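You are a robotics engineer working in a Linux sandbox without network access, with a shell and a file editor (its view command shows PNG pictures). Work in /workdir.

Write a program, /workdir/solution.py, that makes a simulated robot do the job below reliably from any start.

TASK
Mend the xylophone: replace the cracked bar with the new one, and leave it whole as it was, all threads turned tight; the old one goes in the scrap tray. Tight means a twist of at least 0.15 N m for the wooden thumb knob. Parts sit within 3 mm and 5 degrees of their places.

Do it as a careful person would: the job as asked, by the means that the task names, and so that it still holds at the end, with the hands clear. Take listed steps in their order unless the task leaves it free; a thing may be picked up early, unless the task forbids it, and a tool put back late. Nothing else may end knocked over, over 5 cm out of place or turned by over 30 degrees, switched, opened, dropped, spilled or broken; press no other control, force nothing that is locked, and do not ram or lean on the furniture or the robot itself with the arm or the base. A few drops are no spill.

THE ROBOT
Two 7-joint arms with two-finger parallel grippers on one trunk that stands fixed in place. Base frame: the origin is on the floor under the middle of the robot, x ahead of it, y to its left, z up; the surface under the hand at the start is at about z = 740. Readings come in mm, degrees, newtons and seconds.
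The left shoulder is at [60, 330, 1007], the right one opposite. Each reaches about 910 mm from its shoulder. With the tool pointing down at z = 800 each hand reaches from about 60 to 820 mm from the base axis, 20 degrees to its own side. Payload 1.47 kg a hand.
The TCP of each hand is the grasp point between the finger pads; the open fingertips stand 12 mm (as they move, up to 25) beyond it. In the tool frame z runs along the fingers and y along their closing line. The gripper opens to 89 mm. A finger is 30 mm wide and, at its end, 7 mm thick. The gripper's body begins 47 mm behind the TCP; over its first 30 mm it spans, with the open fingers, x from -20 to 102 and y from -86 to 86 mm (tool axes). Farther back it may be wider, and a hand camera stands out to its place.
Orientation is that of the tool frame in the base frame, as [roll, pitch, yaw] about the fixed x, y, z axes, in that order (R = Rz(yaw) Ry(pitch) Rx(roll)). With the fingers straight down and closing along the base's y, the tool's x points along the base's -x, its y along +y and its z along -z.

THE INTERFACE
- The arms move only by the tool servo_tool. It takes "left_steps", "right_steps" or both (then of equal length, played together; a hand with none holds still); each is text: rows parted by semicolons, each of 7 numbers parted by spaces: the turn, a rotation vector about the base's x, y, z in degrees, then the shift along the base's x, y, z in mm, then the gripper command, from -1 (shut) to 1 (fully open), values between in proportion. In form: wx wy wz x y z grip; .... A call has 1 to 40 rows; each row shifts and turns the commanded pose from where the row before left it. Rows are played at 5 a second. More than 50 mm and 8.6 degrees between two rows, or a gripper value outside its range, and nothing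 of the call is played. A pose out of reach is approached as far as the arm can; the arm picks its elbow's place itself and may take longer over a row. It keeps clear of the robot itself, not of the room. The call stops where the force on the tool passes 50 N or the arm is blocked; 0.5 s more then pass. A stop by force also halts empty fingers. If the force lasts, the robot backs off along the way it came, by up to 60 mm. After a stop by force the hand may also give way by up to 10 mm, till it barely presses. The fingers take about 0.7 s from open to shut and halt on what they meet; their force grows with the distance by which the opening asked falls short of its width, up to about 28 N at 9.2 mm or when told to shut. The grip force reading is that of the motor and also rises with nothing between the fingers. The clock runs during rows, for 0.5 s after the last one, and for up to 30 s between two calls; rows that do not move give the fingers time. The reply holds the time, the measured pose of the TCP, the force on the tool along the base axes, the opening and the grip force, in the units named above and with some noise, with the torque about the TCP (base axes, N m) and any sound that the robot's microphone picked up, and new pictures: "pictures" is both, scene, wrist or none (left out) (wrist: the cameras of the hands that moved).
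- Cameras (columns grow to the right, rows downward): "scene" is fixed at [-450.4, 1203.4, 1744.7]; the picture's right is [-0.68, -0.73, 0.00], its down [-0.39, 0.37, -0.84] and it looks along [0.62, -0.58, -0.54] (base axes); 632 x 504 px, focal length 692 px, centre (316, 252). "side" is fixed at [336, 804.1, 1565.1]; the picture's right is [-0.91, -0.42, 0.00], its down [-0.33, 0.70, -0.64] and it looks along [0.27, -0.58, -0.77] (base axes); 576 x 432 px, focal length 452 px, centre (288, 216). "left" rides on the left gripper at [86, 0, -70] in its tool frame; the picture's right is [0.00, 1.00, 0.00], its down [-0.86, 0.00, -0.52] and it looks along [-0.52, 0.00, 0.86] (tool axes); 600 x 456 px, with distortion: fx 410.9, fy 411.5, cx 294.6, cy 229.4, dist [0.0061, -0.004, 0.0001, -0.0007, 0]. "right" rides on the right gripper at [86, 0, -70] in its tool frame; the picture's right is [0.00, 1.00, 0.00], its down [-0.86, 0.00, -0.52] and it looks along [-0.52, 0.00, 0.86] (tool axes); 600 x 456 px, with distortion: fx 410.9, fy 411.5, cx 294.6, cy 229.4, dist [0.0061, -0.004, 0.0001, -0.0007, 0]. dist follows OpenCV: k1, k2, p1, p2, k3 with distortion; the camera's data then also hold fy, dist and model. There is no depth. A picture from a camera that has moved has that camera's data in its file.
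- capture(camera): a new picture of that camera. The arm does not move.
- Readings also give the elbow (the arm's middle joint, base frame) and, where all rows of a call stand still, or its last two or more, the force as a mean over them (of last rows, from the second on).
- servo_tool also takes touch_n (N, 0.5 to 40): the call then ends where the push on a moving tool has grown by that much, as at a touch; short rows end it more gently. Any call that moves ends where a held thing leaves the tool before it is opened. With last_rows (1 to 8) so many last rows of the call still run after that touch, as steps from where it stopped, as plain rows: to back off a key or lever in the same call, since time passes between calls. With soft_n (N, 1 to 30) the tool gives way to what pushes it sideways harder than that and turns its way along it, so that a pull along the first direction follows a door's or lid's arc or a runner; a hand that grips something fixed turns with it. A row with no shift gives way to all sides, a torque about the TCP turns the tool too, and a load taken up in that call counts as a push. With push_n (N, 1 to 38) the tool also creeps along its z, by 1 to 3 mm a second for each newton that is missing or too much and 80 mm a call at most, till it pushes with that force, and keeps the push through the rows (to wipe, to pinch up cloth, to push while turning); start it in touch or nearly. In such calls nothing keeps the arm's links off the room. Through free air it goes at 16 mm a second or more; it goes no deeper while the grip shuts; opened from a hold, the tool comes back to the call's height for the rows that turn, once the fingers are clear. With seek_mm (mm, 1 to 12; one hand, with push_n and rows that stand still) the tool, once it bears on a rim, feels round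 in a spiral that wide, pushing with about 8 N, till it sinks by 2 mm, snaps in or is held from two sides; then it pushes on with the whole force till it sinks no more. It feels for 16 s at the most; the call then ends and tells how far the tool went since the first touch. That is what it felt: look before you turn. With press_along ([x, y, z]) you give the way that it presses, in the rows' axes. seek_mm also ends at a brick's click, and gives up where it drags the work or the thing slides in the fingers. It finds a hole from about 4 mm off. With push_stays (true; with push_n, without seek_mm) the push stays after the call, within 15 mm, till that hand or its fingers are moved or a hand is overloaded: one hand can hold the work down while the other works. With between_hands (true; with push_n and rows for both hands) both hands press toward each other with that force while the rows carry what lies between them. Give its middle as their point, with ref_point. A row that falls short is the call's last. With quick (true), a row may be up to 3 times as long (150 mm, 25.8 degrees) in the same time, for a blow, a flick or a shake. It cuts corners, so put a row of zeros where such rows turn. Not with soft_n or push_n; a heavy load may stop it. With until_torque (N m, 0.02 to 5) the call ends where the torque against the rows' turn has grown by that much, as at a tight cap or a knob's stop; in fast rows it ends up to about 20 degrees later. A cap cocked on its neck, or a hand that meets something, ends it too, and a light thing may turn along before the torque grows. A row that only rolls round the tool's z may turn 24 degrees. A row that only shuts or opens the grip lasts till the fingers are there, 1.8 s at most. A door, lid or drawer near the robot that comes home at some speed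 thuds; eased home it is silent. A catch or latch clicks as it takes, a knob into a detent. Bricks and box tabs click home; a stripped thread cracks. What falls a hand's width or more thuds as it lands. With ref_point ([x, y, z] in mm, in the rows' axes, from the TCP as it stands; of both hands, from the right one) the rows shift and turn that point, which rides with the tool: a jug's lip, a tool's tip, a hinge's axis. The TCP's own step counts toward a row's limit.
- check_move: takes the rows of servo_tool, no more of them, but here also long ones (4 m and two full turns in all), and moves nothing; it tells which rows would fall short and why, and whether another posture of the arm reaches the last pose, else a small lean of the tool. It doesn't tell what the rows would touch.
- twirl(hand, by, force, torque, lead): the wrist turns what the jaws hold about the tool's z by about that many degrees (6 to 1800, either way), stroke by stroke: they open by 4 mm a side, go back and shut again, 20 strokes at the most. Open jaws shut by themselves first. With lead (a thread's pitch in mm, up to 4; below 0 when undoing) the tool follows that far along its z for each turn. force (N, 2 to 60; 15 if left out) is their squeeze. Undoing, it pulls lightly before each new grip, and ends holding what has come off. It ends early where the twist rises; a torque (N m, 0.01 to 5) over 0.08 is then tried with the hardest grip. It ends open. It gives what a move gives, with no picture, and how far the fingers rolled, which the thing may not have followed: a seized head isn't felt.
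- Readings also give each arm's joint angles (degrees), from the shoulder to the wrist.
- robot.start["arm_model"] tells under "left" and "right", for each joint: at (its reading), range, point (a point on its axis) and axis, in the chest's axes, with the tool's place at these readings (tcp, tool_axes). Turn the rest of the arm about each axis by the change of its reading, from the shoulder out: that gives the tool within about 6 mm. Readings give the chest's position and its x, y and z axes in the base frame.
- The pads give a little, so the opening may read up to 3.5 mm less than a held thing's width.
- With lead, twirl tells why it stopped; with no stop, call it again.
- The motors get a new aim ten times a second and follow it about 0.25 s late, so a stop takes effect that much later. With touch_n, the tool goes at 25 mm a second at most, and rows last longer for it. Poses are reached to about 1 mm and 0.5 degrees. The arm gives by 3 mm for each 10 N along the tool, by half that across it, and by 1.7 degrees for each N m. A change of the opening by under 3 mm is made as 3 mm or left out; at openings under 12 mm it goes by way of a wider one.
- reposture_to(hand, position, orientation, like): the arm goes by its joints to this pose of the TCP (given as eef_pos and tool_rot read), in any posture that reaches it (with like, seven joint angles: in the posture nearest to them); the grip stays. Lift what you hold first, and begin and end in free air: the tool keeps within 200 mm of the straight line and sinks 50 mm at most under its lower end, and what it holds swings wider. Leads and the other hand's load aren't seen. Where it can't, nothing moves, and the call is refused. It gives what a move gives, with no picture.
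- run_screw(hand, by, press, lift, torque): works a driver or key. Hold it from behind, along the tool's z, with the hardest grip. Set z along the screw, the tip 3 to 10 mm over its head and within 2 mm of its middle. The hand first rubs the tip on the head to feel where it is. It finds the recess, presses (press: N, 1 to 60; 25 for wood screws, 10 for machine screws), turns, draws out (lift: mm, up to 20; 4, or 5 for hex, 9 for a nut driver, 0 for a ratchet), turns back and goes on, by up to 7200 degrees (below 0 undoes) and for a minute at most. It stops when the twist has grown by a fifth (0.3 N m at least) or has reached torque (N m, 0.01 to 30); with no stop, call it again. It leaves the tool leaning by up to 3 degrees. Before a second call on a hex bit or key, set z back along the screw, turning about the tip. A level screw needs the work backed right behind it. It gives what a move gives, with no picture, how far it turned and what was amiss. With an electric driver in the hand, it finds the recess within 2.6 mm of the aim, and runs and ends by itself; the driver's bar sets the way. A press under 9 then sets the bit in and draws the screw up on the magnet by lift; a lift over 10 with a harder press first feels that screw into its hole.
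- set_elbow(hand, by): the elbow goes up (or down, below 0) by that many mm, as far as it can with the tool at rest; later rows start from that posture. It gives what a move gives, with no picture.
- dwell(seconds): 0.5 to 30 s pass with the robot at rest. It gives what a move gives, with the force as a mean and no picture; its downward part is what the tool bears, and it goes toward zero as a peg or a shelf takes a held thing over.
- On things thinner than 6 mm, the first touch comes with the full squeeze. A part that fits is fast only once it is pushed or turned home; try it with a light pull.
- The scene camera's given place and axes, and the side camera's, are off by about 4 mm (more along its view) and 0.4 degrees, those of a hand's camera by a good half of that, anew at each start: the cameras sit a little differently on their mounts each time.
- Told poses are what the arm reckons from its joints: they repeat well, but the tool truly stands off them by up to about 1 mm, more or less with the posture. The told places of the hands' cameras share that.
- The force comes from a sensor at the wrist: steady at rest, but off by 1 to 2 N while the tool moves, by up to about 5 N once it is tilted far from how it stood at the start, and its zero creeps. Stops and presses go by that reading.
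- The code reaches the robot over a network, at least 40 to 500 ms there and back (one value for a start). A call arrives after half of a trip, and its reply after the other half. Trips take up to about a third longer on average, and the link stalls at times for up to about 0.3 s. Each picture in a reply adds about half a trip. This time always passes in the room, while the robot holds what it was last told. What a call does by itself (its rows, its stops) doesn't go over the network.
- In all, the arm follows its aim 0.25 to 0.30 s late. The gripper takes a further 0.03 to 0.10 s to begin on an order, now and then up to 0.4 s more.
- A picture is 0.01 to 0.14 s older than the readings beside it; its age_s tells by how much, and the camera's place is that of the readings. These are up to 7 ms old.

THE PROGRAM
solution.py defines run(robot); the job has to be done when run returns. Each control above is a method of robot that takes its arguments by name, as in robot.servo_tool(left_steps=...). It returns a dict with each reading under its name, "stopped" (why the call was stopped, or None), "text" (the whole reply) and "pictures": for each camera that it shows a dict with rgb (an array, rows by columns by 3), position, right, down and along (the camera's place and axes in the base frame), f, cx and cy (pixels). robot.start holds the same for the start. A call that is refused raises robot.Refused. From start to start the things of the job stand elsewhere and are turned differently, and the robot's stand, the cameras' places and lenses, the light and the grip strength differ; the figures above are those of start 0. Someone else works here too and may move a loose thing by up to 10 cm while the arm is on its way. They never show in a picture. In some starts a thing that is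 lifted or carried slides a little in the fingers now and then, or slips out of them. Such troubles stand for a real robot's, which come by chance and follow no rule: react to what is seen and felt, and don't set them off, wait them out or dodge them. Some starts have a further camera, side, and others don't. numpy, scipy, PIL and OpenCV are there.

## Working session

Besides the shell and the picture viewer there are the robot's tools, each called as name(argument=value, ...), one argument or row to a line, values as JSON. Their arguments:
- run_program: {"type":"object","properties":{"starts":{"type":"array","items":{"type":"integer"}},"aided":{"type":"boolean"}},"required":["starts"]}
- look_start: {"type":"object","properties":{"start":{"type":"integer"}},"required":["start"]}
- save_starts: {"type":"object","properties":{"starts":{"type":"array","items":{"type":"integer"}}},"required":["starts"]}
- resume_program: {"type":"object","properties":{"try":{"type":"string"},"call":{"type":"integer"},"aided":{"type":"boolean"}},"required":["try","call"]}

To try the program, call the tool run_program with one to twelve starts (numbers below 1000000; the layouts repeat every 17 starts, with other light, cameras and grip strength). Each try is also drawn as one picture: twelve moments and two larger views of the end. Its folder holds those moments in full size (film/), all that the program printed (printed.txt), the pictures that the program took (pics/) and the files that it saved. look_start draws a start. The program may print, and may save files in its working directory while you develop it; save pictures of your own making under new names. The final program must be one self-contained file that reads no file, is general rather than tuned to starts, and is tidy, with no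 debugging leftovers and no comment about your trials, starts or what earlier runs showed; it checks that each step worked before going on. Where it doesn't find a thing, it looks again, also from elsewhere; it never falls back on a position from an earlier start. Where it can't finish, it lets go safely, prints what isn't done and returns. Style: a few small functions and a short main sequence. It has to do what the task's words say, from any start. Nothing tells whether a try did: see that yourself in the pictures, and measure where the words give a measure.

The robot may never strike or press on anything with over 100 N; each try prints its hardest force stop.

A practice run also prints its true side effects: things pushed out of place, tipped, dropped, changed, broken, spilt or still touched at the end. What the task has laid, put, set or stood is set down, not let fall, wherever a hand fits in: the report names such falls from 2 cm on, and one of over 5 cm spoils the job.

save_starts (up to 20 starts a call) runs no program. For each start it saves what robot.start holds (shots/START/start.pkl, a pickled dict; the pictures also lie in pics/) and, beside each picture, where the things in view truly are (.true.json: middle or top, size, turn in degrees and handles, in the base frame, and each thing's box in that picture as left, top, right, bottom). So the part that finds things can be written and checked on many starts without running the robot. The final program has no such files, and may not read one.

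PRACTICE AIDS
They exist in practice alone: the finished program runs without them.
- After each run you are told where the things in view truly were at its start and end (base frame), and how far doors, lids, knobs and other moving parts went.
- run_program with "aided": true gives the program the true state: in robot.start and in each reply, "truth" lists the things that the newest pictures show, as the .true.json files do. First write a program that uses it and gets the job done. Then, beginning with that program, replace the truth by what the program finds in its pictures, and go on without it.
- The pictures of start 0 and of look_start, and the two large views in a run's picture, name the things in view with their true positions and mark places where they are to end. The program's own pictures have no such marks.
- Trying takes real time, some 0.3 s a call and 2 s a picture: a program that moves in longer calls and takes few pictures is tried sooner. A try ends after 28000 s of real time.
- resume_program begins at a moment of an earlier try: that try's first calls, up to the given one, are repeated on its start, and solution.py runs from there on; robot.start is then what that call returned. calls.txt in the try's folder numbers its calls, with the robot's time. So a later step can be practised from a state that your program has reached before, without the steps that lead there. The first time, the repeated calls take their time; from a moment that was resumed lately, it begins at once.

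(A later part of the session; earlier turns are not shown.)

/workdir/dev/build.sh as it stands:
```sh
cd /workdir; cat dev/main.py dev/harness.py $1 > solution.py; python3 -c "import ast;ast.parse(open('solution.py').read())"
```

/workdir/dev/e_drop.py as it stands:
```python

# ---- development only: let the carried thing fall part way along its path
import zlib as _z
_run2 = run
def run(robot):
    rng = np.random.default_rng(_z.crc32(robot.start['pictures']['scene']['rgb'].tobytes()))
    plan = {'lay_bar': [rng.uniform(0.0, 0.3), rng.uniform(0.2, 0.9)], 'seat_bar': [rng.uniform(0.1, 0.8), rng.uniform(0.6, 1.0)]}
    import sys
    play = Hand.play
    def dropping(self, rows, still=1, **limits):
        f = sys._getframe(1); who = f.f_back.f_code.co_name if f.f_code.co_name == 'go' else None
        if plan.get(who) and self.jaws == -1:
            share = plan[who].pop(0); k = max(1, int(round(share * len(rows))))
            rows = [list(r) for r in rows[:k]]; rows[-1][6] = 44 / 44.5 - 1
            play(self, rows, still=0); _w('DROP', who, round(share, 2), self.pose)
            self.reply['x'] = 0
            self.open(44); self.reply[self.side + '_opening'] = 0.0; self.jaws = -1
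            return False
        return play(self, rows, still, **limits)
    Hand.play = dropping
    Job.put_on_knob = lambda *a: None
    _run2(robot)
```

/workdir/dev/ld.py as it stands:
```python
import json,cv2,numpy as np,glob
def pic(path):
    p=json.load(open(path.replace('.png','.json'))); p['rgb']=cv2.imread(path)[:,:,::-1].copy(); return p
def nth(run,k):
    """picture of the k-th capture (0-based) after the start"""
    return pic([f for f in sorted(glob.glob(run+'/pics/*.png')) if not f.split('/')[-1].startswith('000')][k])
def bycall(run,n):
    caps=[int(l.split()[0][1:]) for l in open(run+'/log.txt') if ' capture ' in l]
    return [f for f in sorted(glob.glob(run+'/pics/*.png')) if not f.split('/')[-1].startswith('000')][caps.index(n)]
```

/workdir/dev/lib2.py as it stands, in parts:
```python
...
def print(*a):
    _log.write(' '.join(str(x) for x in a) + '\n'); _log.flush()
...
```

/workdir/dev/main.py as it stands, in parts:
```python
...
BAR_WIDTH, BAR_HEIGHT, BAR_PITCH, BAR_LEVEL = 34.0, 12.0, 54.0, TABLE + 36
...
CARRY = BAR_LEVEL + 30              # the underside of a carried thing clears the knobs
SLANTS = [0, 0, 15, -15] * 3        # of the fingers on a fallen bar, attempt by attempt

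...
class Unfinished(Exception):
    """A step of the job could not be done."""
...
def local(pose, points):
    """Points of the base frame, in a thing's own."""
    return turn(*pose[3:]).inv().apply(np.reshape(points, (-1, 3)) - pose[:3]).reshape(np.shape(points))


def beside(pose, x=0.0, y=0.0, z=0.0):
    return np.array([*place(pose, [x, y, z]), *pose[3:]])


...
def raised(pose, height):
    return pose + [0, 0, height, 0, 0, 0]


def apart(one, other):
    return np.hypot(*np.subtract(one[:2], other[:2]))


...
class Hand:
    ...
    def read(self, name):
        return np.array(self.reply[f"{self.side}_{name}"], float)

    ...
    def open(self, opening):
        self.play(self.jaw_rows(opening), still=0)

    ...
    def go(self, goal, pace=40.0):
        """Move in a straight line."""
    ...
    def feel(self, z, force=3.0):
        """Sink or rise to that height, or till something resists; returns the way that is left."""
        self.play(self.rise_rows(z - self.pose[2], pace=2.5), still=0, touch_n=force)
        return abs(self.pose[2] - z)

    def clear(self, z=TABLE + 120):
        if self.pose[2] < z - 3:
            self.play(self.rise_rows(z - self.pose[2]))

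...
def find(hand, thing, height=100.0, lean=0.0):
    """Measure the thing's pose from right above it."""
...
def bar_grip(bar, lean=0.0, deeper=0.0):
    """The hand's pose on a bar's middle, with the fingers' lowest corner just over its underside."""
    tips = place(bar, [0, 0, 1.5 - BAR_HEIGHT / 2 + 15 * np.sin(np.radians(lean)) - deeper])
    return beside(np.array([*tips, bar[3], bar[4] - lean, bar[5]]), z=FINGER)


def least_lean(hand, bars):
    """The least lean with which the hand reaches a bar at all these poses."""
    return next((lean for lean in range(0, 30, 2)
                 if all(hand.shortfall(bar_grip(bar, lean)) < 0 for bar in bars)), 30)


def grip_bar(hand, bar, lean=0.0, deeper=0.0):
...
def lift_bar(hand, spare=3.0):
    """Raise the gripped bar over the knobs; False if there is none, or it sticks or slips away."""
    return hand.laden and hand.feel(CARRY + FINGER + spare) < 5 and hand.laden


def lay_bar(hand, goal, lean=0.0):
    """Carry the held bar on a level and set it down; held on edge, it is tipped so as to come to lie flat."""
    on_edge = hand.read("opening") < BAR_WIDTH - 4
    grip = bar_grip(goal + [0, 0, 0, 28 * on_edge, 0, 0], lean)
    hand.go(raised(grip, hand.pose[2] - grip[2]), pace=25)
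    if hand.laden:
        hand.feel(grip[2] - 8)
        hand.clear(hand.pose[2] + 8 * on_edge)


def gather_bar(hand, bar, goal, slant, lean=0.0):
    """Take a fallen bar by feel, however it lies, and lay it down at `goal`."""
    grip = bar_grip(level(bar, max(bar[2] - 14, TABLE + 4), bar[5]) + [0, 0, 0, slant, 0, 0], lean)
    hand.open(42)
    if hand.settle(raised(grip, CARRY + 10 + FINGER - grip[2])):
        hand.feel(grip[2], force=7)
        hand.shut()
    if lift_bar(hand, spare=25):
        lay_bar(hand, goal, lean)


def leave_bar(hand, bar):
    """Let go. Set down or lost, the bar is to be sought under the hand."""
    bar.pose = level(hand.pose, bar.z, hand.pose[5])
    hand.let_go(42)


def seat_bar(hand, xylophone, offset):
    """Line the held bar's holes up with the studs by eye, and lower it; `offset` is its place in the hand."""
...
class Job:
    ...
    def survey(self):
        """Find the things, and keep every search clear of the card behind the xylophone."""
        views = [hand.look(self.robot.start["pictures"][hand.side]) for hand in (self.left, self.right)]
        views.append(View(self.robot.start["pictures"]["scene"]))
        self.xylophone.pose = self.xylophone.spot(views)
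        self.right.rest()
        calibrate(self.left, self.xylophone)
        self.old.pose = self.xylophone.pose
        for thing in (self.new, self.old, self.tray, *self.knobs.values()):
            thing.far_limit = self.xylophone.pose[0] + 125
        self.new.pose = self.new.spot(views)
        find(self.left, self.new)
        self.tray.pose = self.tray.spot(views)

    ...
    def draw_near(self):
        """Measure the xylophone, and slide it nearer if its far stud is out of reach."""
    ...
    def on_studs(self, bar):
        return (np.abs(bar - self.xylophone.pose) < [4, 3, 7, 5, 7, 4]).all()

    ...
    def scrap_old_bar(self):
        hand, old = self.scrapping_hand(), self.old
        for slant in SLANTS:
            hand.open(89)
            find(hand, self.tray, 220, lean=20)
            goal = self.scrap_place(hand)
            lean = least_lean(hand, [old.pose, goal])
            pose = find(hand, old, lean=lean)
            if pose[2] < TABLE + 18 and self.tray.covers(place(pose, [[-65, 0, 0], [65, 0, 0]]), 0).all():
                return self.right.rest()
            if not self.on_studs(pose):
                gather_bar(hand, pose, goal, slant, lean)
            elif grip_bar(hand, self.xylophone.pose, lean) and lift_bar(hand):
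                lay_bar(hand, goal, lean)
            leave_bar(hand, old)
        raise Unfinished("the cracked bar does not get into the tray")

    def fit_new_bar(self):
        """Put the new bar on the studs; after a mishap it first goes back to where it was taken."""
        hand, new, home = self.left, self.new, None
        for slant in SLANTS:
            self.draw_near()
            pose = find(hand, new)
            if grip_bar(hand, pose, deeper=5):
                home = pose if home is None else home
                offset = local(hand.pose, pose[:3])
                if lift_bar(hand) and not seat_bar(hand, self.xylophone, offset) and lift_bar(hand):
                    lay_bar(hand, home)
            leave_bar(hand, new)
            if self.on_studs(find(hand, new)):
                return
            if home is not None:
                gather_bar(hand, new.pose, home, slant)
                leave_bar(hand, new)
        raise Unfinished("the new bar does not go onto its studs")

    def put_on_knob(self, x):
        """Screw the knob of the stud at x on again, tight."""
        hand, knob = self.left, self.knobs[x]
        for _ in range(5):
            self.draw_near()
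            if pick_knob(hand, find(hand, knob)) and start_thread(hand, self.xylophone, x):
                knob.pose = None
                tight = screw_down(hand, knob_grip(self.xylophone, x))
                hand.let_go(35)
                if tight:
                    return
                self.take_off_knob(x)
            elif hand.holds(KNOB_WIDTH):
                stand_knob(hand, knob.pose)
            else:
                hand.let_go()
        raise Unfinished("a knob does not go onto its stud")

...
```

run_program(
  starts=[119,120,121,122,123,124,125,127],
  aided=true,
)

```text
start 119: the program ran to its end; ended at 466 s after 225 calls; force stops 0; side effects: none; picture: runs/023_start119/film.png
truly, at the start (base frame, mm): toy xylophone middle [641.0, 255.0, 765.0], turned -90.0 degrees; red bar middle [641.0, 363.0, 776.0], turned -90.0 degrees; orange bar middle [641.0, 309.0, 776.0], turned -90.0 degrees; yellow bar middle [641.0, 255.0, 776.0], turned -90.0 degrees; new bar middle [647.0, 558.0, 758.0], turned -98.0 degrees; blue bar middle [641.0, 147.0, 776.0], turned -90.0 degrees; wooden thumb knob middle [591.0, 363.0, 790.0], turned -90.0 degrees; wooden thumb knob middle [690.0, 363.0, 790.0], turned -90.0 degrees; wooden thumb knob middle [594.0, 309.0, 790.0], turned -90.0 degrees; wooden thumb knob middle [687.0, 309.0, 790.0], turned -90.0 degrees; wooden thumb knob middle [597.0, 255.0, 790.0], turned -90.0 degrees; wooden thumb knob middle [684.0, 255.0, 790.0], turned -90.0 degrees; wooden thumb knob middle [600.0, 201.0, 790.0], turned -90.0 degrees; wooden thumb knob middle [681.0, 201.0, 790.0], turned -90.0 degrees; wooden thumb knob middle [603.0, 147.0, 790.0], turned -90.0 degrees; wooden thumb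 knob middle [678.0, 147.0, 790.0], turned -90.0 degrees
truly, at the end (base frame, mm): toy xylophone middle [640.0, 257.0, 765.0], turned -90.0 degrees; red bar middle [640.0, 365.0, 776.0], turned -90.0 degrees; orange bar middle [640.0, 311.0, 776.0], turned -90.0 degrees; yellow bar middle [640.0, 257.0, 776.0], turned -90.0 degrees; new bar middle [640.0, 203.0, 776.0], turned -90.0 degrees; blue bar middle [639.0, 149.0, 776.0], turned -90.0 degrees; wooden thumb knob middle [591.0, 365.0, 790.0], turned -90.0 degrees; wooden thumb knob middle [690.0, 364.0, 790.0], turned -90.0 degrees; wooden thumb knob middle [593.0, 311.0, 790.0], turned -90.0 degrees; wooden thumb knob middle [687.0, 310.0, 790.0], turned -90.0 degrees; wooden thumb knob middle [596.0, 257.0, 790.0], turned -90.0 degrees; wooden thumb knob middle [683.0, 256.0, 790.0], turned -90.0 degrees; wooden thumb knob middle [511.0, 171.0, 748.0], turned 56.0 degrees; wooden thumb knob middle [510.0, 237.0, 748.0], turned 45.0 degrees; wooden thumb knob middle [602.0, 149.0, 790.0], turned -90.0 degrees; wooden thumb knob middle [676.0, 148.0, 790.0], turned -90.0 degrees
The xylophone is mended.

start 120: the program ran to its end; ended at 725 s after 327 calls; force stops 0; side effects: none; picture: runs/023_start120/film.png
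truly, at the start (base frame, mm): toy xylophone middle [676.0, 78.0, 765.0], turned -90.0 degrees; red bar middle [676.0, 186.0, 776.0], turned -90.0 degrees; orange bar middle [676.0, 132.0, 776.0], turned -90.0 degrees; yellow bar middle [676.0, 78.0, 776.0], turned -90.0 degrees; new bar middle [668.0, 365.0, 758.0], turned -100.0 degrees; blue bar middle [676.0, -30.0, 776.0], turned -90.0 degrees; wooden thumb knob middle [626.0, 186.0, 790.0], turned -90.0 degrees; wooden thumb knob middle [726.0, 186.0, 790.0], turned -90.0 degrees; wooden thumb knob middle [629.0, 132.0, 790.0], turned -90.0 degrees; wooden thumb knob middle [723.0, 132.0, 790.0], turned -90.0 degrees; wooden thumb knob middle [632.0, 78.0, 790.0], turned -90.0 degrees; wooden thumb knob middle [719.0, 78.0, 790.0], turned -90.0 degrees; wooden thumb knob middle [636.0, 24.0, 790.0], turned -90.0 degrees; wooden thumb knob middle [716.0, 24.0, 790.0], turned -90.0 degrees; wooden thumb knob middle [639.0, -30.0, 790.0], turned -90.0 degrees; wooden thumb knob middle [713.0, -30.0, 790.0], turned -90.0 degrees
truly, at the end (base frame, mm): toy xylophone middle [671.0, 84.0, 765.0], turned -89.0 degrees; red bar middle [669.0, 192.0, 776.0], turned -89.0 degrees; orange bar middle [670.0, 138.0, 776.0], turned -89.0 degrees; yellow bar middle [671.0, 84.0, 776.0], turned -89.0 degrees; new bar middle [673.0, 30.0, 776.0], turned 91.0 degrees; blue bar middle [673.0, -24.0, 776.0], turned -89.0 degrees; wooden thumb knob middle [619.0, 191.0, 790.0], turned -89.0 degrees; wooden thumb knob middle [718.0, 193.0, 790.0], turned -89.0 degrees; wooden thumb knob middle [623.0, 137.0, 790.0], turned -89.0 degrees; wooden thumb knob middle [716.0, 139.0, 790.0], turned -89.0 degrees; wooden thumb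 knob middle [627.0, 83.0, 790.0], turned -89.0 degrees; wooden thumb knob middle [714.0, 85.0, 790.0], turned -89.0 degrees; wooden thumb knob middle [526.0, 1.0, 748.0], turned 41.0 degrees; wooden thumb knob middle [527.0, 65.0, 748.0], turned 45.0 degrees; wooden thumb knob middle [636.0, -25.0, 790.0], turned -89.0 degrees; wooden thumb knob middle [710.0, -23.0, 790.0], turned -89.0 degrees
The xylophone is mended.

start 121: the program ran to its end; ended at 580 s after 271 calls; force stops 0; side effects: none; picture: runs/023_start121/film.png
truly, at the start (base frame, mm): toy xylophone middle [605.0, 7.0, 765.0], turned -90.0 degrees; red bar middle [605.0, 115.0, 776.0], turned -90.0 degrees; orange bar middle [605.0, 61.0, 776.0], turned -90.0 degrees; yellow bar middle [605.0, 7.0, 776.0], turned -90.0 degrees; new bar middle [602.0, 309.0, 758.0], turned -101.0 degrees; blue bar middle [605.0, -101.0, 776.0], turned -90.0 degrees; wooden thumb knob middle [555.0, 115.0, 790.0], turned -90.0 degrees; wooden thumb knob middle [655.0, 115.0, 790.0], turned -90.0 degrees; wooden thumb knob middle [559.0, 61.0, 790.0], turned -90.0 degrees; wooden thumb knob middle [652.0, 61.0, 790.0], turned -90.0 degrees; wooden thumb knob middle [562.0, 7.0, 790.0], turned -90.0 degrees; wooden thumb knob middle [649.0, 7.0, 790.0], turned -90.0 degrees; wooden thumb knob middle [565.0, -47.0, 790.0], turned -90.0 degrees; wooden thumb knob middle [646.0, -47.0, 790.0], turned -90.0 degrees; wooden thumb knob middle [568.0, -101.0, 790.0], turned -90.0 degrees; wooden thumb knob middle [643.0, -101.0, 790.0], turned -90.0 degrees
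truly, at the end (base frame, mm): toy xylophone middle [606.0, 47.0, 765.0], turned -89.0 degrees; red bar middle [604.0, 155.0, 776.0], turned -89.0 degrees; orange bar middle [605.0, 101.0, 776.0], turned -89.0 degrees; yellow bar middle [606.0, 47.0, 776.0], turned -89.0 degrees; new bar middle [602.0, 309.0, 758.0], turned -101.0 degrees; blue bar middle [609.0, -61.0, 776.0], turned -89.0 degrees; wooden thumb knob middle [554.0, 154.0, 790.0], turned -89.0 degrees; wooden thumb knob middle [654.0, 156.0, 790.0], turned -89.0 degrees; wooden thumb knob middle [558.0, 100.0, 790.0], turned -89.0 degrees; wooden thumb knob middle [652.0, 102.0, 790.0], turned -89.0 degrees; wooden thumb knob middle [563.0, 46.0, 790.0], turned -89.0 degrees; wooden thumb knob middle [650.0, 48.0, 790.0], turned -89.0 degrees; wooden thumb knob middle [477.0, -79.0, 748.0], turned 51.0 degrees; wooden thumb knob middle [477.0, -14.0, 748.0], turned 35.0 degrees; wooden thumb knob middle [571.0, -61.0, 790.0], turned -89.0 degrees; wooden thumb knob middle [646.0, -60.0, 790.0], turned -89.0 degrees
Stopped: the cracked bar does not get into the tray. Not done: scrapping the cracked bar, fitting the new bar, screwing the far knob tight, screwing the near knob tight, putting the xylophone back in its place.

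start 122: the program ran to its end; ended at 1027 s after 486 calls; force stops 0; side effects: none; picture: runs/023_start122/film.png
truly, at the start (base frame, mm): toy xylophone middle [638.0, 117.0, 765.0], turned -98.0 degrees; red bar middle [652.0, 224.0, 776.0], turned -98.0 degrees; orange bar middle [645.0, 171.0, 776.0], turned -98.0 degrees; yellow bar middle [638.0, 117.0, 776.0], turned -98.0 degrees; new bar middle [640.0, 405.0, 758.0], turned -94.0 degrees; blue bar middle [623.0, 10.0, 776.0], turned -98.0 degrees; wooden thumb knob middle [603.0, 231.0, 790.0], turned -98.0 degrees; wooden thumb knob middle [701.0, 218.0, 790.0], turned -98.0 degrees; wooden thumb knob middle [599.0, 177.0, 790.0], turned -98.0 degrees; wooden thumb knob middle [691.0, 164.0, 790.0], turned -98.0 degrees; wooden thumb knob middle [594.0, 123.0, 790.0], turned -98.0 degrees; wooden thumb knob middle [681.0, 111.0, 790.0], turned -98.0 degrees; wooden thumb knob middle [590.0, 69.0, 790.0], turned -98.0 degrees; wooden thumb knob middle [670.0, 58.0, 790.0], turned -98.0 degrees; wooden thumb knob middle [586.0, 15.0, 790.0], turned -98.0 degrees; wooden thumb knob middle [660.0, 5.0, 790.0], turned -98.0 degrees
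truly, at the end (base frame, mm): toy xylophone middle [637.0, 118.0, 765.0], turned -98.0 degrees; red bar middle [652.0, 225.0, 776.0], turned -98.0 degrees; orange bar middle [645.0, 172.0, 776.0], turned -98.0 degrees; yellow bar middle [637.0, 118.0, 776.0], turned -98.0 degrees; new bar middle [639.0, 203.0, 788.0], turned -98.0 degrees; blue bar middle [622.0, 11.0, 776.0], turned -98.0 degrees; wooden thumb knob middle [603.0, 232.0, 790.0], turned -98.0 degrees; wooden thumb knob middle [701.0, 218.0, 790.0], turned -98.0 degrees; wooden thumb knob middle [598.0, 178.0, 790.0], turned -98.0 degrees; wooden thumb knob middle [691.0, 165.0, 790.0], turned -98.0 degrees; wooden thumb knob middle [594.0, 124.0, 790.0], turned -98.0 degrees; wooden thumb knob middle [680.0, 112.0, 790.0], turned -98.0 degrees; wooden thumb knob middle [496.0, 50.0, 748.0], turned 42.0 degrees; wooden thumb knob middle [506.0, 115.0, 748.0], turned 46.0 degrees; wooden thumb knob middle [586.0, 16.0, 790.0], turned -98.0 degrees; wooden thumb knob middle [659.0, 6.0, 790.0], turned -98.0 degrees
Stopped: the new bar does not go onto its studs. Not done: fitting the new bar, screwing the far knob tight, screwing the near knob tight, putting the xylophone back in its place.

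start 123: the program ran to its end; ended at 490 s after 250 calls; force stops 0; side effects: none; picture: runs/023_start123/film.png
truly, at the start (base frame, mm): toy xylophone middle [570.0, 113.0, 765.0], turned -90.0 degrees; red bar middle [570.0, 221.0, 776.0], turned -90.0 degrees; orange bar middle [570.0, 167.0, 776.0], turned -90.0 degrees; yellow bar middle [570.0, 113.0, 776.0], turned -90.0 degrees; new bar middle [576.0, 411.0, 758.0], turned -98.0 degrees; blue bar middle [570.0, 5.0, 776.0], turned -90.0 degrees; wooden thumb knob middle [520.0, 221.0, 790.0], turned -90.0 degrees; wooden thumb knob middle [620.0, 221.0, 790.0], turned -90.0 degrees; wooden thumb knob middle [523.0, 167.0, 790.0], turned -90.0 degrees; wooden thumb knob middle [617.0, 167.0, 790.0], turned -90.0 degrees; wooden thumb knob middle [526.0, 113.0, 790.0], turned -90.0 degrees; wooden thumb knob middle [613.0, 113.0, 790.0], turned -90.0 degrees; wooden thumb knob middle [530.0, 59.0, 790.0], turned -90.0 degrees; wooden thumb knob middle [610.0, 59.0, 790.0], turned -90.0 degrees; wooden thumb knob middle [533.0, 5.0, 790.0], turned -90.0 degrees; wooden thumb knob middle [607.0, 5.0, 790.0], turned -90.0 degrees
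truly, at the end (base frame, mm): toy xylophone middle [568.0, 112.0, 765.0], turned -91.0 degrees; red bar middle [569.0, 220.0, 776.0], turned -91.0 degrees; orange bar middle [568.0, 166.0, 776.0], turned -91.0 degrees; yellow bar middle [568.0, 112.0, 776.0], turned -91.0 degrees; new bar middle [576.0, 411.0, 758.0], turned -98.0 degrees; blue bar middle [567.0, 4.0, 776.0], turned -91.0 degrees; wooden thumb knob middle [519.0, 220.0, 790.0], turned -90.0 degrees; wooden thumb knob middle [619.0, 219.0, 790.0], turned -90.0 degrees; wooden thumb knob middle [522.0, 166.0, 790.0], turned -90.0 degrees; wooden thumb knob middle [615.0, 165.0, 790.0], turned -90.0 degrees; wooden thumb knob middle [524.0, 112.0, 790.0], turned -90.0 degrees; wooden thumb knob middle [611.0, 111.0, 790.0], turned -90.0 degrees; wooden thumb knob middle [440.0, 26.0, 748.0], turned 39.0 degrees; wooden thumb knob middle [440.0, 91.0, 748.0], turned 45.0 degrees; wooden thumb knob middle [530.0, 4.0, 790.0], turned -90.0 degrees; wooden thumb knob middle [604.0, 4.0, 790.0], turned -90.0 degrees
Stopped: the cracked bar does not get into the tray. Not done: scrapping the cracked bar, fitting the new bar, screwing the far knob tight, screwing the near knob tight, putting the xylophone back in its place.

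start 124: the program ran to its end; ended at 523 s after 256 calls; force stops 0; side effects: none; picture: runs/023_start124/film.png
truly, at the start (base frame, mm): toy xylophone middle [641.0, 113.0, 765.0], turned -90.0 degrees; red bar middle [641.0, 221.0, 776.0], turned -90.0 degrees; orange bar middle [641.0, 167.0, 776.0], turned -90.0 degrees; yellow bar middle [641.0, 113.0, 776.0], turned -90.0 degrees; new bar middle [630.0, 398.0, 758.0], turned -92.0 degrees; blue bar middle [641.0, 5.0, 776.0], turned -90.0 degrees; wooden thumb knob middle [591.0, 221.0, 790.0], turned -90.0 degrees; wooden thumb knob middle [690.0, 221.0, 790.0], turned -90.0 degrees; wooden thumb knob middle [594.0, 167.0, 790.0], turned -90.0 degrees; wooden thumb knob middle [687.0, 167.0, 790.0], turned -90.0 degrees; wooden thumb knob middle [597.0, 113.0, 790.0], turned -90.0 degrees; wooden thumb knob middle [684.0, 113.0, 790.0], turned -90.0 degrees; wooden thumb knob middle [600.0, 59.0, 790.0], turned -90.0 degrees; wooden thumb knob middle [681.0, 59.0, 790.0], turned -90.0 degrees; wooden thumb knob middle [603.0, 5.0, 790.0], turned -90.0 degrees; wooden thumb knob middle [678.0, 5.0, 790.0], turned -90.0 degrees
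truly, at the end (base frame, mm): toy xylophone middle [637.0, 109.0, 765.0], turned -90.0 degrees; red bar middle [637.0, 217.0, 776.0], turned -90.0 degrees; orange bar middle [637.0, 163.0, 776.0], turned -90.0 degrees; yellow bar middle [637.0, 109.0, 776.0], turned -90.0 degrees; new bar middle [630.0, 398.0, 758.0], turned -92.0 degrees; blue bar middle [636.0, 1.0, 776.0], turned -90.0 degrees; wooden thumb knob middle [587.0, 217.0, 790.0], turned -90.0 degrees; wooden thumb knob middle [687.0, 217.0, 790.0], turned -90.0 degrees; wooden thumb knob middle [590.0, 163.0, 790.0], turned -90.0 degrees; wooden thumb knob middle [683.0, 163.0, 790.0], turned -90.0 degrees; wooden thumb knob middle [593.0, 109.0, 790.0], turned -90.0 degrees; wooden thumb knob middle [680.0, 109.0, 790.0], turned -90.0 degrees; wooden thumb knob middle [512.0, 26.0, 748.0], turned 42.0 degrees; wooden thumb knob middle [513.0, 89.0, 748.0], turned 48.0 degrees; wooden thumb knob middle [599.0, 1.0, 790.0], turned -90.0 degrees; wooden thumb knob middle [674.0, 1.0, 790.0], turned -90.0 degrees
Stopped: the cracked bar does not get into the tray. Not done: scrapping the cracked bar, fitting the new bar, screwing the far knob tight, screwing the near knob tight, putting the xylophone back in its place.

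start 125: the program ran to its end; ended at 766 s after 374 calls; force stops 0; side effects: none; picture: runs/023_start125/film.png
truly, at the start (base frame, mm): toy xylophone middle [676.0, 149.0, 765.0], turned -90.0 degrees; red bar middle [676.0, 257.0, 776.0], turned -90.0 degrees; orange bar middle [676.0, 203.0, 776.0], turned -90.0 degrees; yellow bar middle [676.0, 149.0, 776.0], turned -90.0 degrees; new bar middle [672.0, 450.0, 758.0], turned -83.0 degrees; blue bar middle [676.0, 41.0, 776.0], turned -90.0 degrees; wooden thumb knob middle [626.0, 257.0, 790.0], turned -90.0 degrees; wooden thumb knob middle [726.0, 257.0, 790.0], turned -90.0 degrees; wooden thumb knob middle [629.0, 203.0, 790.0], turned -90.0 degrees; wooden thumb knob middle [723.0, 203.0, 790.0], turned -90.0 degrees; wooden thumb knob middle [632.0, 149.0, 790.0], turned -90.0 degrees; wooden thumb knob middle [719.0, 149.0, 790.0], turned -90.0 degrees; wooden thumb knob middle [636.0, 95.0, 790.0], turned -90.0 degrees; wooden thumb knob middle [716.0, 95.0, 790.0], turned -90.0 degrees; wooden thumb knob middle [639.0, 41.0, 790.0], turned -90.0 degrees; wooden thumb knob middle [713.0, 41.0, 790.0], turned -90.0 degrees
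truly, at the end (base frame, mm): toy xylophone middle [675.0, 149.0, 765.0], turned -90.0 degrees; red bar middle [676.0, 257.0, 776.0], turned -90.0 degrees; orange bar middle [675.0, 203.0, 776.0], turned -90.0 degrees; yellow bar middle [675.0, 149.0, 776.0], turned -90.0 degrees; new bar middle [675.0, 95.0, 776.0], turned -90.0 degrees; blue bar middle [675.0, 41.0, 776.0], turned -90.0 degrees; wooden thumb knob middle [626.0, 257.0, 790.0], turned -90.0 degrees; wooden thumb knob middle [725.0, 256.0, 790.0], turned -90.0 degrees; wooden thumb knob middle [629.0, 203.0, 790.0], turned -90.0 degrees; wooden thumb knob middle [722.0, 202.0, 790.0], turned -90.0 degrees; wooden thumb knob middle [632.0, 149.0, 790.0], turned -90.0 degrees; wooden thumb knob middle [719.0, 148.0, 790.0], turned -90.0 degrees; wooden thumb knob middle [546.0, 63.0, 748.0], turned 47.0 degrees; wooden thumb knob middle [547.0, 126.0, 748.0], turned 51.0 degrees; wooden thumb knob middle [638.0, 41.0, 790.0], turned -90.0 degrees; wooden thumb knob middle [712.0, 40.0, 790.0], turned -90.0 degrees
The xylophone is mended.

start 127: the program ran to its end; ended at 699 s after 321 calls; force stops 0; side effects: none; picture: runs/023_start127/film.png
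truly, at the start (base frame, mm): toy xylophone middle [641.0, 255.0, 765.0], turned -90.0 degrees; red bar middle [641.0, 363.0, 776.0], turned -90.0 degrees; orange bar middle [641.0, 309.0, 776.0], turned -90.0 degrees; yellow bar middle [641.0, 255.0, 776.0], turned -90.0 degrees; new bar middle [619.0, 545.0, 758.0], turned -108.0 degrees; blue bar middle [641.0, 147.0, 776.0], turned -90.0 degrees; wooden thumb knob middle [591.0, 363.0, 790.0], turned -90.0 degrees; wooden thumb knob middle [690.0, 363.0, 790.0], turned -90.0 degrees; wooden thumb knob middle [594.0, 309.0, 790.0], turned -90.0 degrees; wooden thumb knob middle [687.0, 309.0, 790.0], turned -90.0 degrees; wooden thumb knob middle [597.0, 255.0, 790.0], turned -90.0 degrees; wooden thumb knob middle [684.0, 255.0, 790.0], turned -90.0 degrees; wooden thumb knob middle [600.0, 201.0, 790.0], turned -90.0 degrees; wooden thumb knob middle [681.0, 201.0, 790.0], turned -90.0 degrees; wooden thumb knob middle [603.0, 147.0, 790.0], turned -90.0 degrees; wooden thumb knob middle [678.0, 147.0, 790.0], turned -90.0 degrees
truly, at the end (base frame, mm): toy xylophone middle [631.0, 264.0, 765.0], turned -89.0 degrees; red bar middle [630.0, 372.0, 776.0], turned -89.0 degrees; orange bar middle [631.0, 318.0, 776.0], turned -89.0 degrees; yellow bar middle [631.0, 264.0, 776.0], turned -89.0 degrees; new bar middle [632.0, 211.0, 776.0], turned -89.0 degrees; blue bar middle [632.0, 156.0, 776.0], turned -89.0 degrees; wooden thumb knob middle [580.0, 371.0, 790.0], turned -90.0 degrees; wooden thumb knob middle [680.0, 373.0, 790.0], turned -89.0 degrees; wooden thumb knob middle [584.0, 318.0, 790.0], turned -89.0 degrees; wooden thumb knob middle [677.0, 319.0, 790.0], turned -89.0 degrees; wooden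 thumb knob middle [588.0, 264.0, 790.0], turned -89.0 degrees; wooden thumb knob middle [675.0, 265.0, 790.0], turned -89.0 degrees; wooden thumb knob middle [511.0, 168.0, 748.0], turned 56.0 degrees; wooden thumb knob middle [509.0, 234.0, 748.0], turned 47.0 degrees; wooden thumb knob middle [595.0, 156.0, 790.0], turned -89.0 degrees; wooden thumb knob middle [670.0, 156.0, 790.0], turned -89.0 degrees
The xylophone is mended.
```

```bash
cd /workdir; cat > dev/gath.py <<'E'
import sys,re,glob; sys.path.insert(0,'dev')
from ld import *
ims=[]
for run in sorted(glob.glob('runs/'+sys.argv[1])):
    T=open(run+'/log.txt').read(); out=[]; k=0
    for m in re.finditer(r'DROP (\w+) (\S+)|> gather_bar \(\w+, \[(.*?)\], \[.*?\], (-?\d+)(.*?)< gather_bar|< (seat_bar  = \w+)',T,re.S):
        if m[1]: out.append('\n   DROP '+m[1][:4]+m[2]); k=0; continue
        if m[6]: out.append('seat'+m[6][12]); continue
        rows=re.findall(r'#(\d+) .*?\| p \S+ \S+ (\S+) .*? op (\S+) ?(STOP)?',m[5]); i=m[5].find('> lift_bar')
        pre=re.findall(r'#(\d+) .*?\| p \S+ \S+ (\S+) .*? op (\S+)',m[5][:i])
        out.append('[z%.0f s%s tip%.0f op%.0f %s]'%(float(m[3].split()[2]),m[4],float(pre[-1][1])-25,float(pre[-1][2]),'lift' if 'lift_bar  = True' in m[5] else '-'))
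        n=int(re.findall(r'#(\d+) capture',T[:m.start()])[-1]); k+=1
        if run[-3:] in sys.argv[2:] and k in (1,2,5):
            im=cv2.resize(cv2.imread(bycall(run,n)),(300,228)); cv2.putText(im,run[-3:]+' #%d'%n,(5,20),0,0.6,(255,255,255),2); ims.append(im)
    print(run[5:],' '.join(out))
if ims:
    while len(ims)%5: ims.append(0*ims[0])
    cv2.imwrite('dev/m.png',np.vstack([np.hstack(ims[i:i+5]) for i in range(0,len(ims),5)]))
E
python3 dev/gath.py '023_*' 121 122 123 124
```

```text
023_start119 
   DROP lay_0.08 
   DROP lay_0.89 
   DROP seat0.22 seatF [z759 s0 tip753 op35 lift] 
   DROP seat0.7 seatF [z765 s0 tip797 op12 lift] seatT
023_start120 
   DROP lay_0.06 
   DROP lay_0.8 
   DROP seat0.58 seatF [z765 s0 tip783 op12 -] [z765 s0 tip798 op12 lift] [z758 s15 tip763 op0 -] 
   DROP seat0.69 seatF [z765 s-15 tip787 op12 -] [z765 s0 tip783 op12 -] [z765 s0 tip782 op12 lift] seatT
023_start121 
   DROP lay_0.15 [z767 s0 tip782 op12 lift] [z749 s15 tip750 op0 -] [z748 s-15 tip761 op0 -] [z748 s0 tip752 op0 -] [z749 s0 tip752 op0 -] [z752 s15 tip750 op0 -] [z748 s-15 tip759 op0 -] [z748 s0 tip752 op0 -] [z749 s0 tip752 op0 -] [z749 s15 tip750 op0 -] [z748 s-15 tip762 op0 -]
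023_start122 
   DROP lay_0.09 
   DROP lay_0.27 [z772 s15 tip797 op14 -] [z765 s-15 tip821 op42 -] [z765 s0 tip780 op12 lift] [z765 s0 tip746 op12 lift] 
   DROP seat0.22 seatF [z747 s0 tip743 op39 lift] [z748 s0 tip743 op39 lift] [z748 s15 tip761 op0 -] [z748 s-15 tip746 op12 lift] [z765 s0 tip754 op12 lift] [z765 s0 tip753 op12 lift] [z765 s15 tip758 op12 lift] [z765 s-15 tip746 op12 lift] [z765 s0 tip753 op12 lift] [z765 s0 tip754 op12 lift] [z765 s15 tip746 op17 lift] 
   DROP seat0.76 seatF [z765 s-15 tip803 op0 -]
023_start123 
   DROP lay_0.2 [z765 s0 tip798 op0 -] [z765 s15 tip803 op0 -] [z765 s-15 tip790 op0 -] [z765 s0 tip797 op0 -] [z765 s0 tip798 op0 -] [z765 s15 tip802 op0 -] [z765 s-15 tip790 op0 -] [z765 s0 tip798 op0 -] [z765 s0 tip797 op0 -] [z765 s15 tip801 op0 -] [z765 s-15 tip789 op0 -]
023_start124 
   DROP lay_0.25 [z765 s0 tip797 op0 -] [z765 s15 tip803 op0 -] [z765 s-15 tip793 op0 -] [z765 s0 tip798 op0 -] [z765 s0 tip796 op0 -] [z765 s15 tip804 op0 -] [z765 s-15 tip790 op0 -] [z765 s0 tip797 op0 -] [z765 s0 tip797 op0 -] [z765 s15 tip804 op0 -] [z765 s-15 tip791 op0 -]
023_start125 
   DROP lay_0.25 [z747 s0 tip755 op0 -] [z747 s15 tip746 op35 lift] [z747 s-15 tip747 op35 lift] 
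   DROP seat0.2 seatF [z748 s0 tip764 op0 -] [z757 s0 tip763 op0 -] [z746 s15 tip745 op40 -] [z748 s-15 tip762 op0 -] [z747 s0 tip753 op36 lift] 
   DROP seat0.85 seatF [z765 s0 tip799 op12 lift] seatF [z765 s15 tip785 op12 lift] [z758 s-15 tip755 op38 -] seatT
023_start127 
   DROP lay_0.07 
   DROP lay_0.34 [z748 s15 tip744 op35 lift] 
   DROP seat0.65 seatF [z765 s0 tip799 op12 lift] [z765 s0 tip752 op12 lift] 
   DROP seat0.62 seatF [z765 s15 tip804 op0 -] [z765 s-15 tip802 op0 -] [z765 s0 tip792 op12 lift] [z765 s0 tip752 op12 lift] seatT
```

View /workdir/dev/m.png

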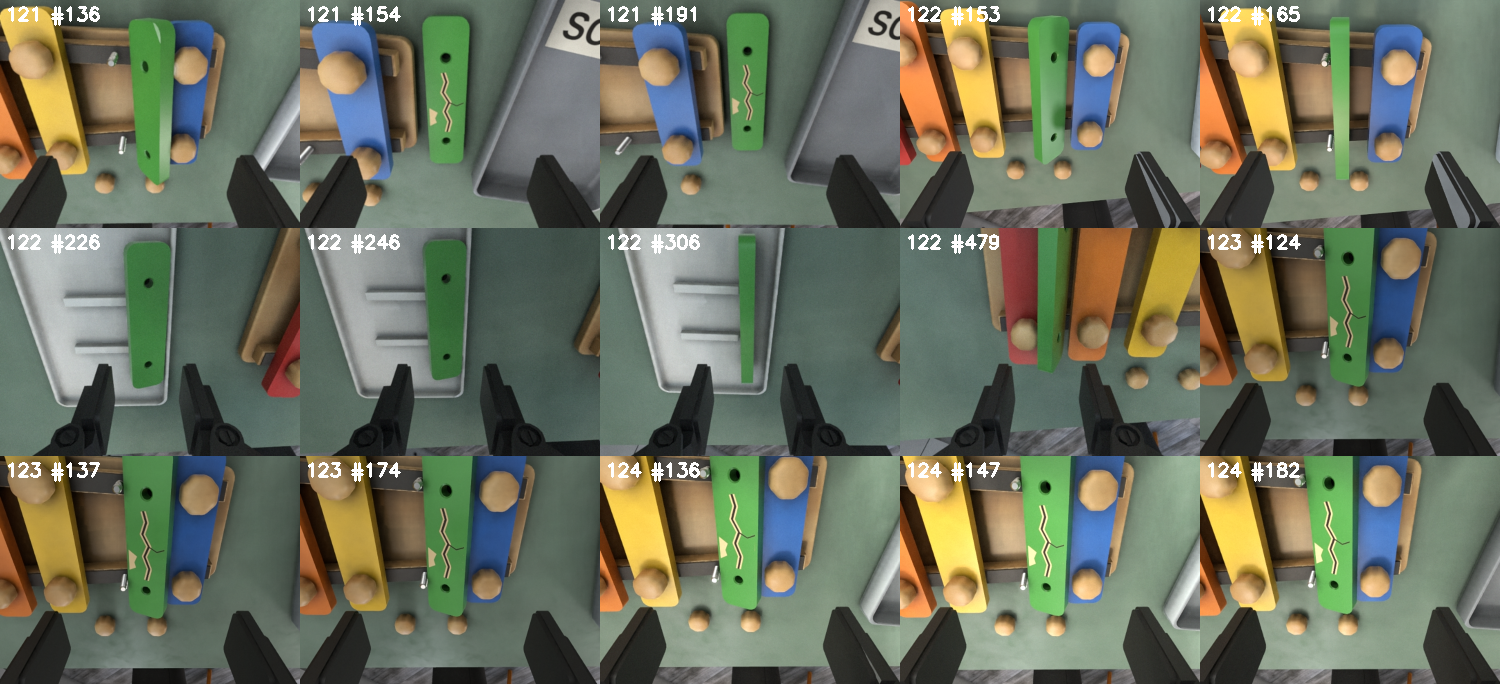

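```bash
cd /workdir; python3 - <<'E'
s=open('/workdir/dev/main.py').read()
def rep(a,b,n=1):
    global s
    assert s.count(a)==n,(s.count(a),a)
    s=s.replace(a,b)
rep("""SLANTS = [""","""OVERHEAD = 27.0                     # the lean that brings the camera right over what the fingers point at
SLANTS = [""")
rep("""    grip = bar_grip(goal + [0, 0, 0, 28 * on_edge, 0, 0], lean)
    hand.go(raised(grip, hand.pose[2] - grip[2]), pace=25)
    if hand.laden:
        hand.feel(grip[2] - 8)
        hand.clear(hand.pose[2] + 8 * on_edge)
""","""    grip = bar_grip(goal + [0, 0, 0, 35 * on_edge, 0, 0], lean)
    hand.go(raised(grip, hand.pose[2] - grip[2]), pace=25)
    if hand.laden:
        hand.feel(grip[2] - 8)
    if hand.laden and on_edge:
        hand.clear(hand.pose[2] + 9)
        hand.open(42)
        hand.go(beside(hand.pose, z=40), pace=10)
""")
rep("""    if lift_bar(hand, spare=25):""","""    if hand.read("opening") < BAR_WIDTH + 3 and lift_bar(hand, spare=25):""")
rep("        find(self.left, self.new)\n","        find(self.left, self.new, lean=OVERHEAD)\n")
rep("pose = find(hand, old, lean=lean)","pose = find(hand, old, lean=OVERHEAD)")
rep("""            lean = least_lean(hand, [old.pose, goal])
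            pose = find(hand, old, lean=OVERHEAD)
""","""            pose = find(hand, old, lean=OVERHEAD)
            lean = least_lean(hand, [pose, goal])
""")
a=s.index("    def fit_new_bar(self):"); b=s.index("    def put_on_knob(")
s=s[:a]+'''    def fit_new_bar(self):
        """Put the new bar on the studs; after a mishap it first goes back to where it was taken."""
        hand, new, home = self.left, self.new, None
        for slant in SLANTS:
            self.draw_near()
            pose = find(hand, new, lean=OVERHEAD)
            if home is None or apart(pose, home) < 30:
                if grip_bar(hand, pose, deeper=5):
                    home, offset = pose if home is None else home, local(hand.pose, pose[:3])
                    if lift_bar(hand) and not seat_bar(hand, self.xylophone, offset) and lift_bar(hand):
                        lay_bar(hand, home)
                leave_bar(hand, new)
                pose = find(hand, new, lean=OVERHEAD)
            if self.on_studs(pose):
                return
            if home is not None:
                gather_bar(hand, pose, home, slant)
                leave_bar(hand, new)
        raise Unfinished("the new bar does not go onto its studs")

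'''+s[b:]
open('/workdir/dev/main.py','w').write(s)
s=open('/workdir/dev/e_drop.py').read()
s=s.replace("{'lay_bar': [rng.uniform(0.0, 0.3), rng.uniform(0.2, 0.9)], 'seat_bar': [rng.uniform(0.1, 0.8), rng.uniform(0.6, 1.0)]}","{'lay_bar': [rng.uniform(0.12, 0.3)], 'seat_bar': [rng.uniform(0.0, 0.2), rng.uniform(0.55, 1.0)]}")
open('/workdir/dev/e_drop.py','w').write(s)
E
sh dev/build.sh dev/e_drop.py
```

```text
(no output)
```

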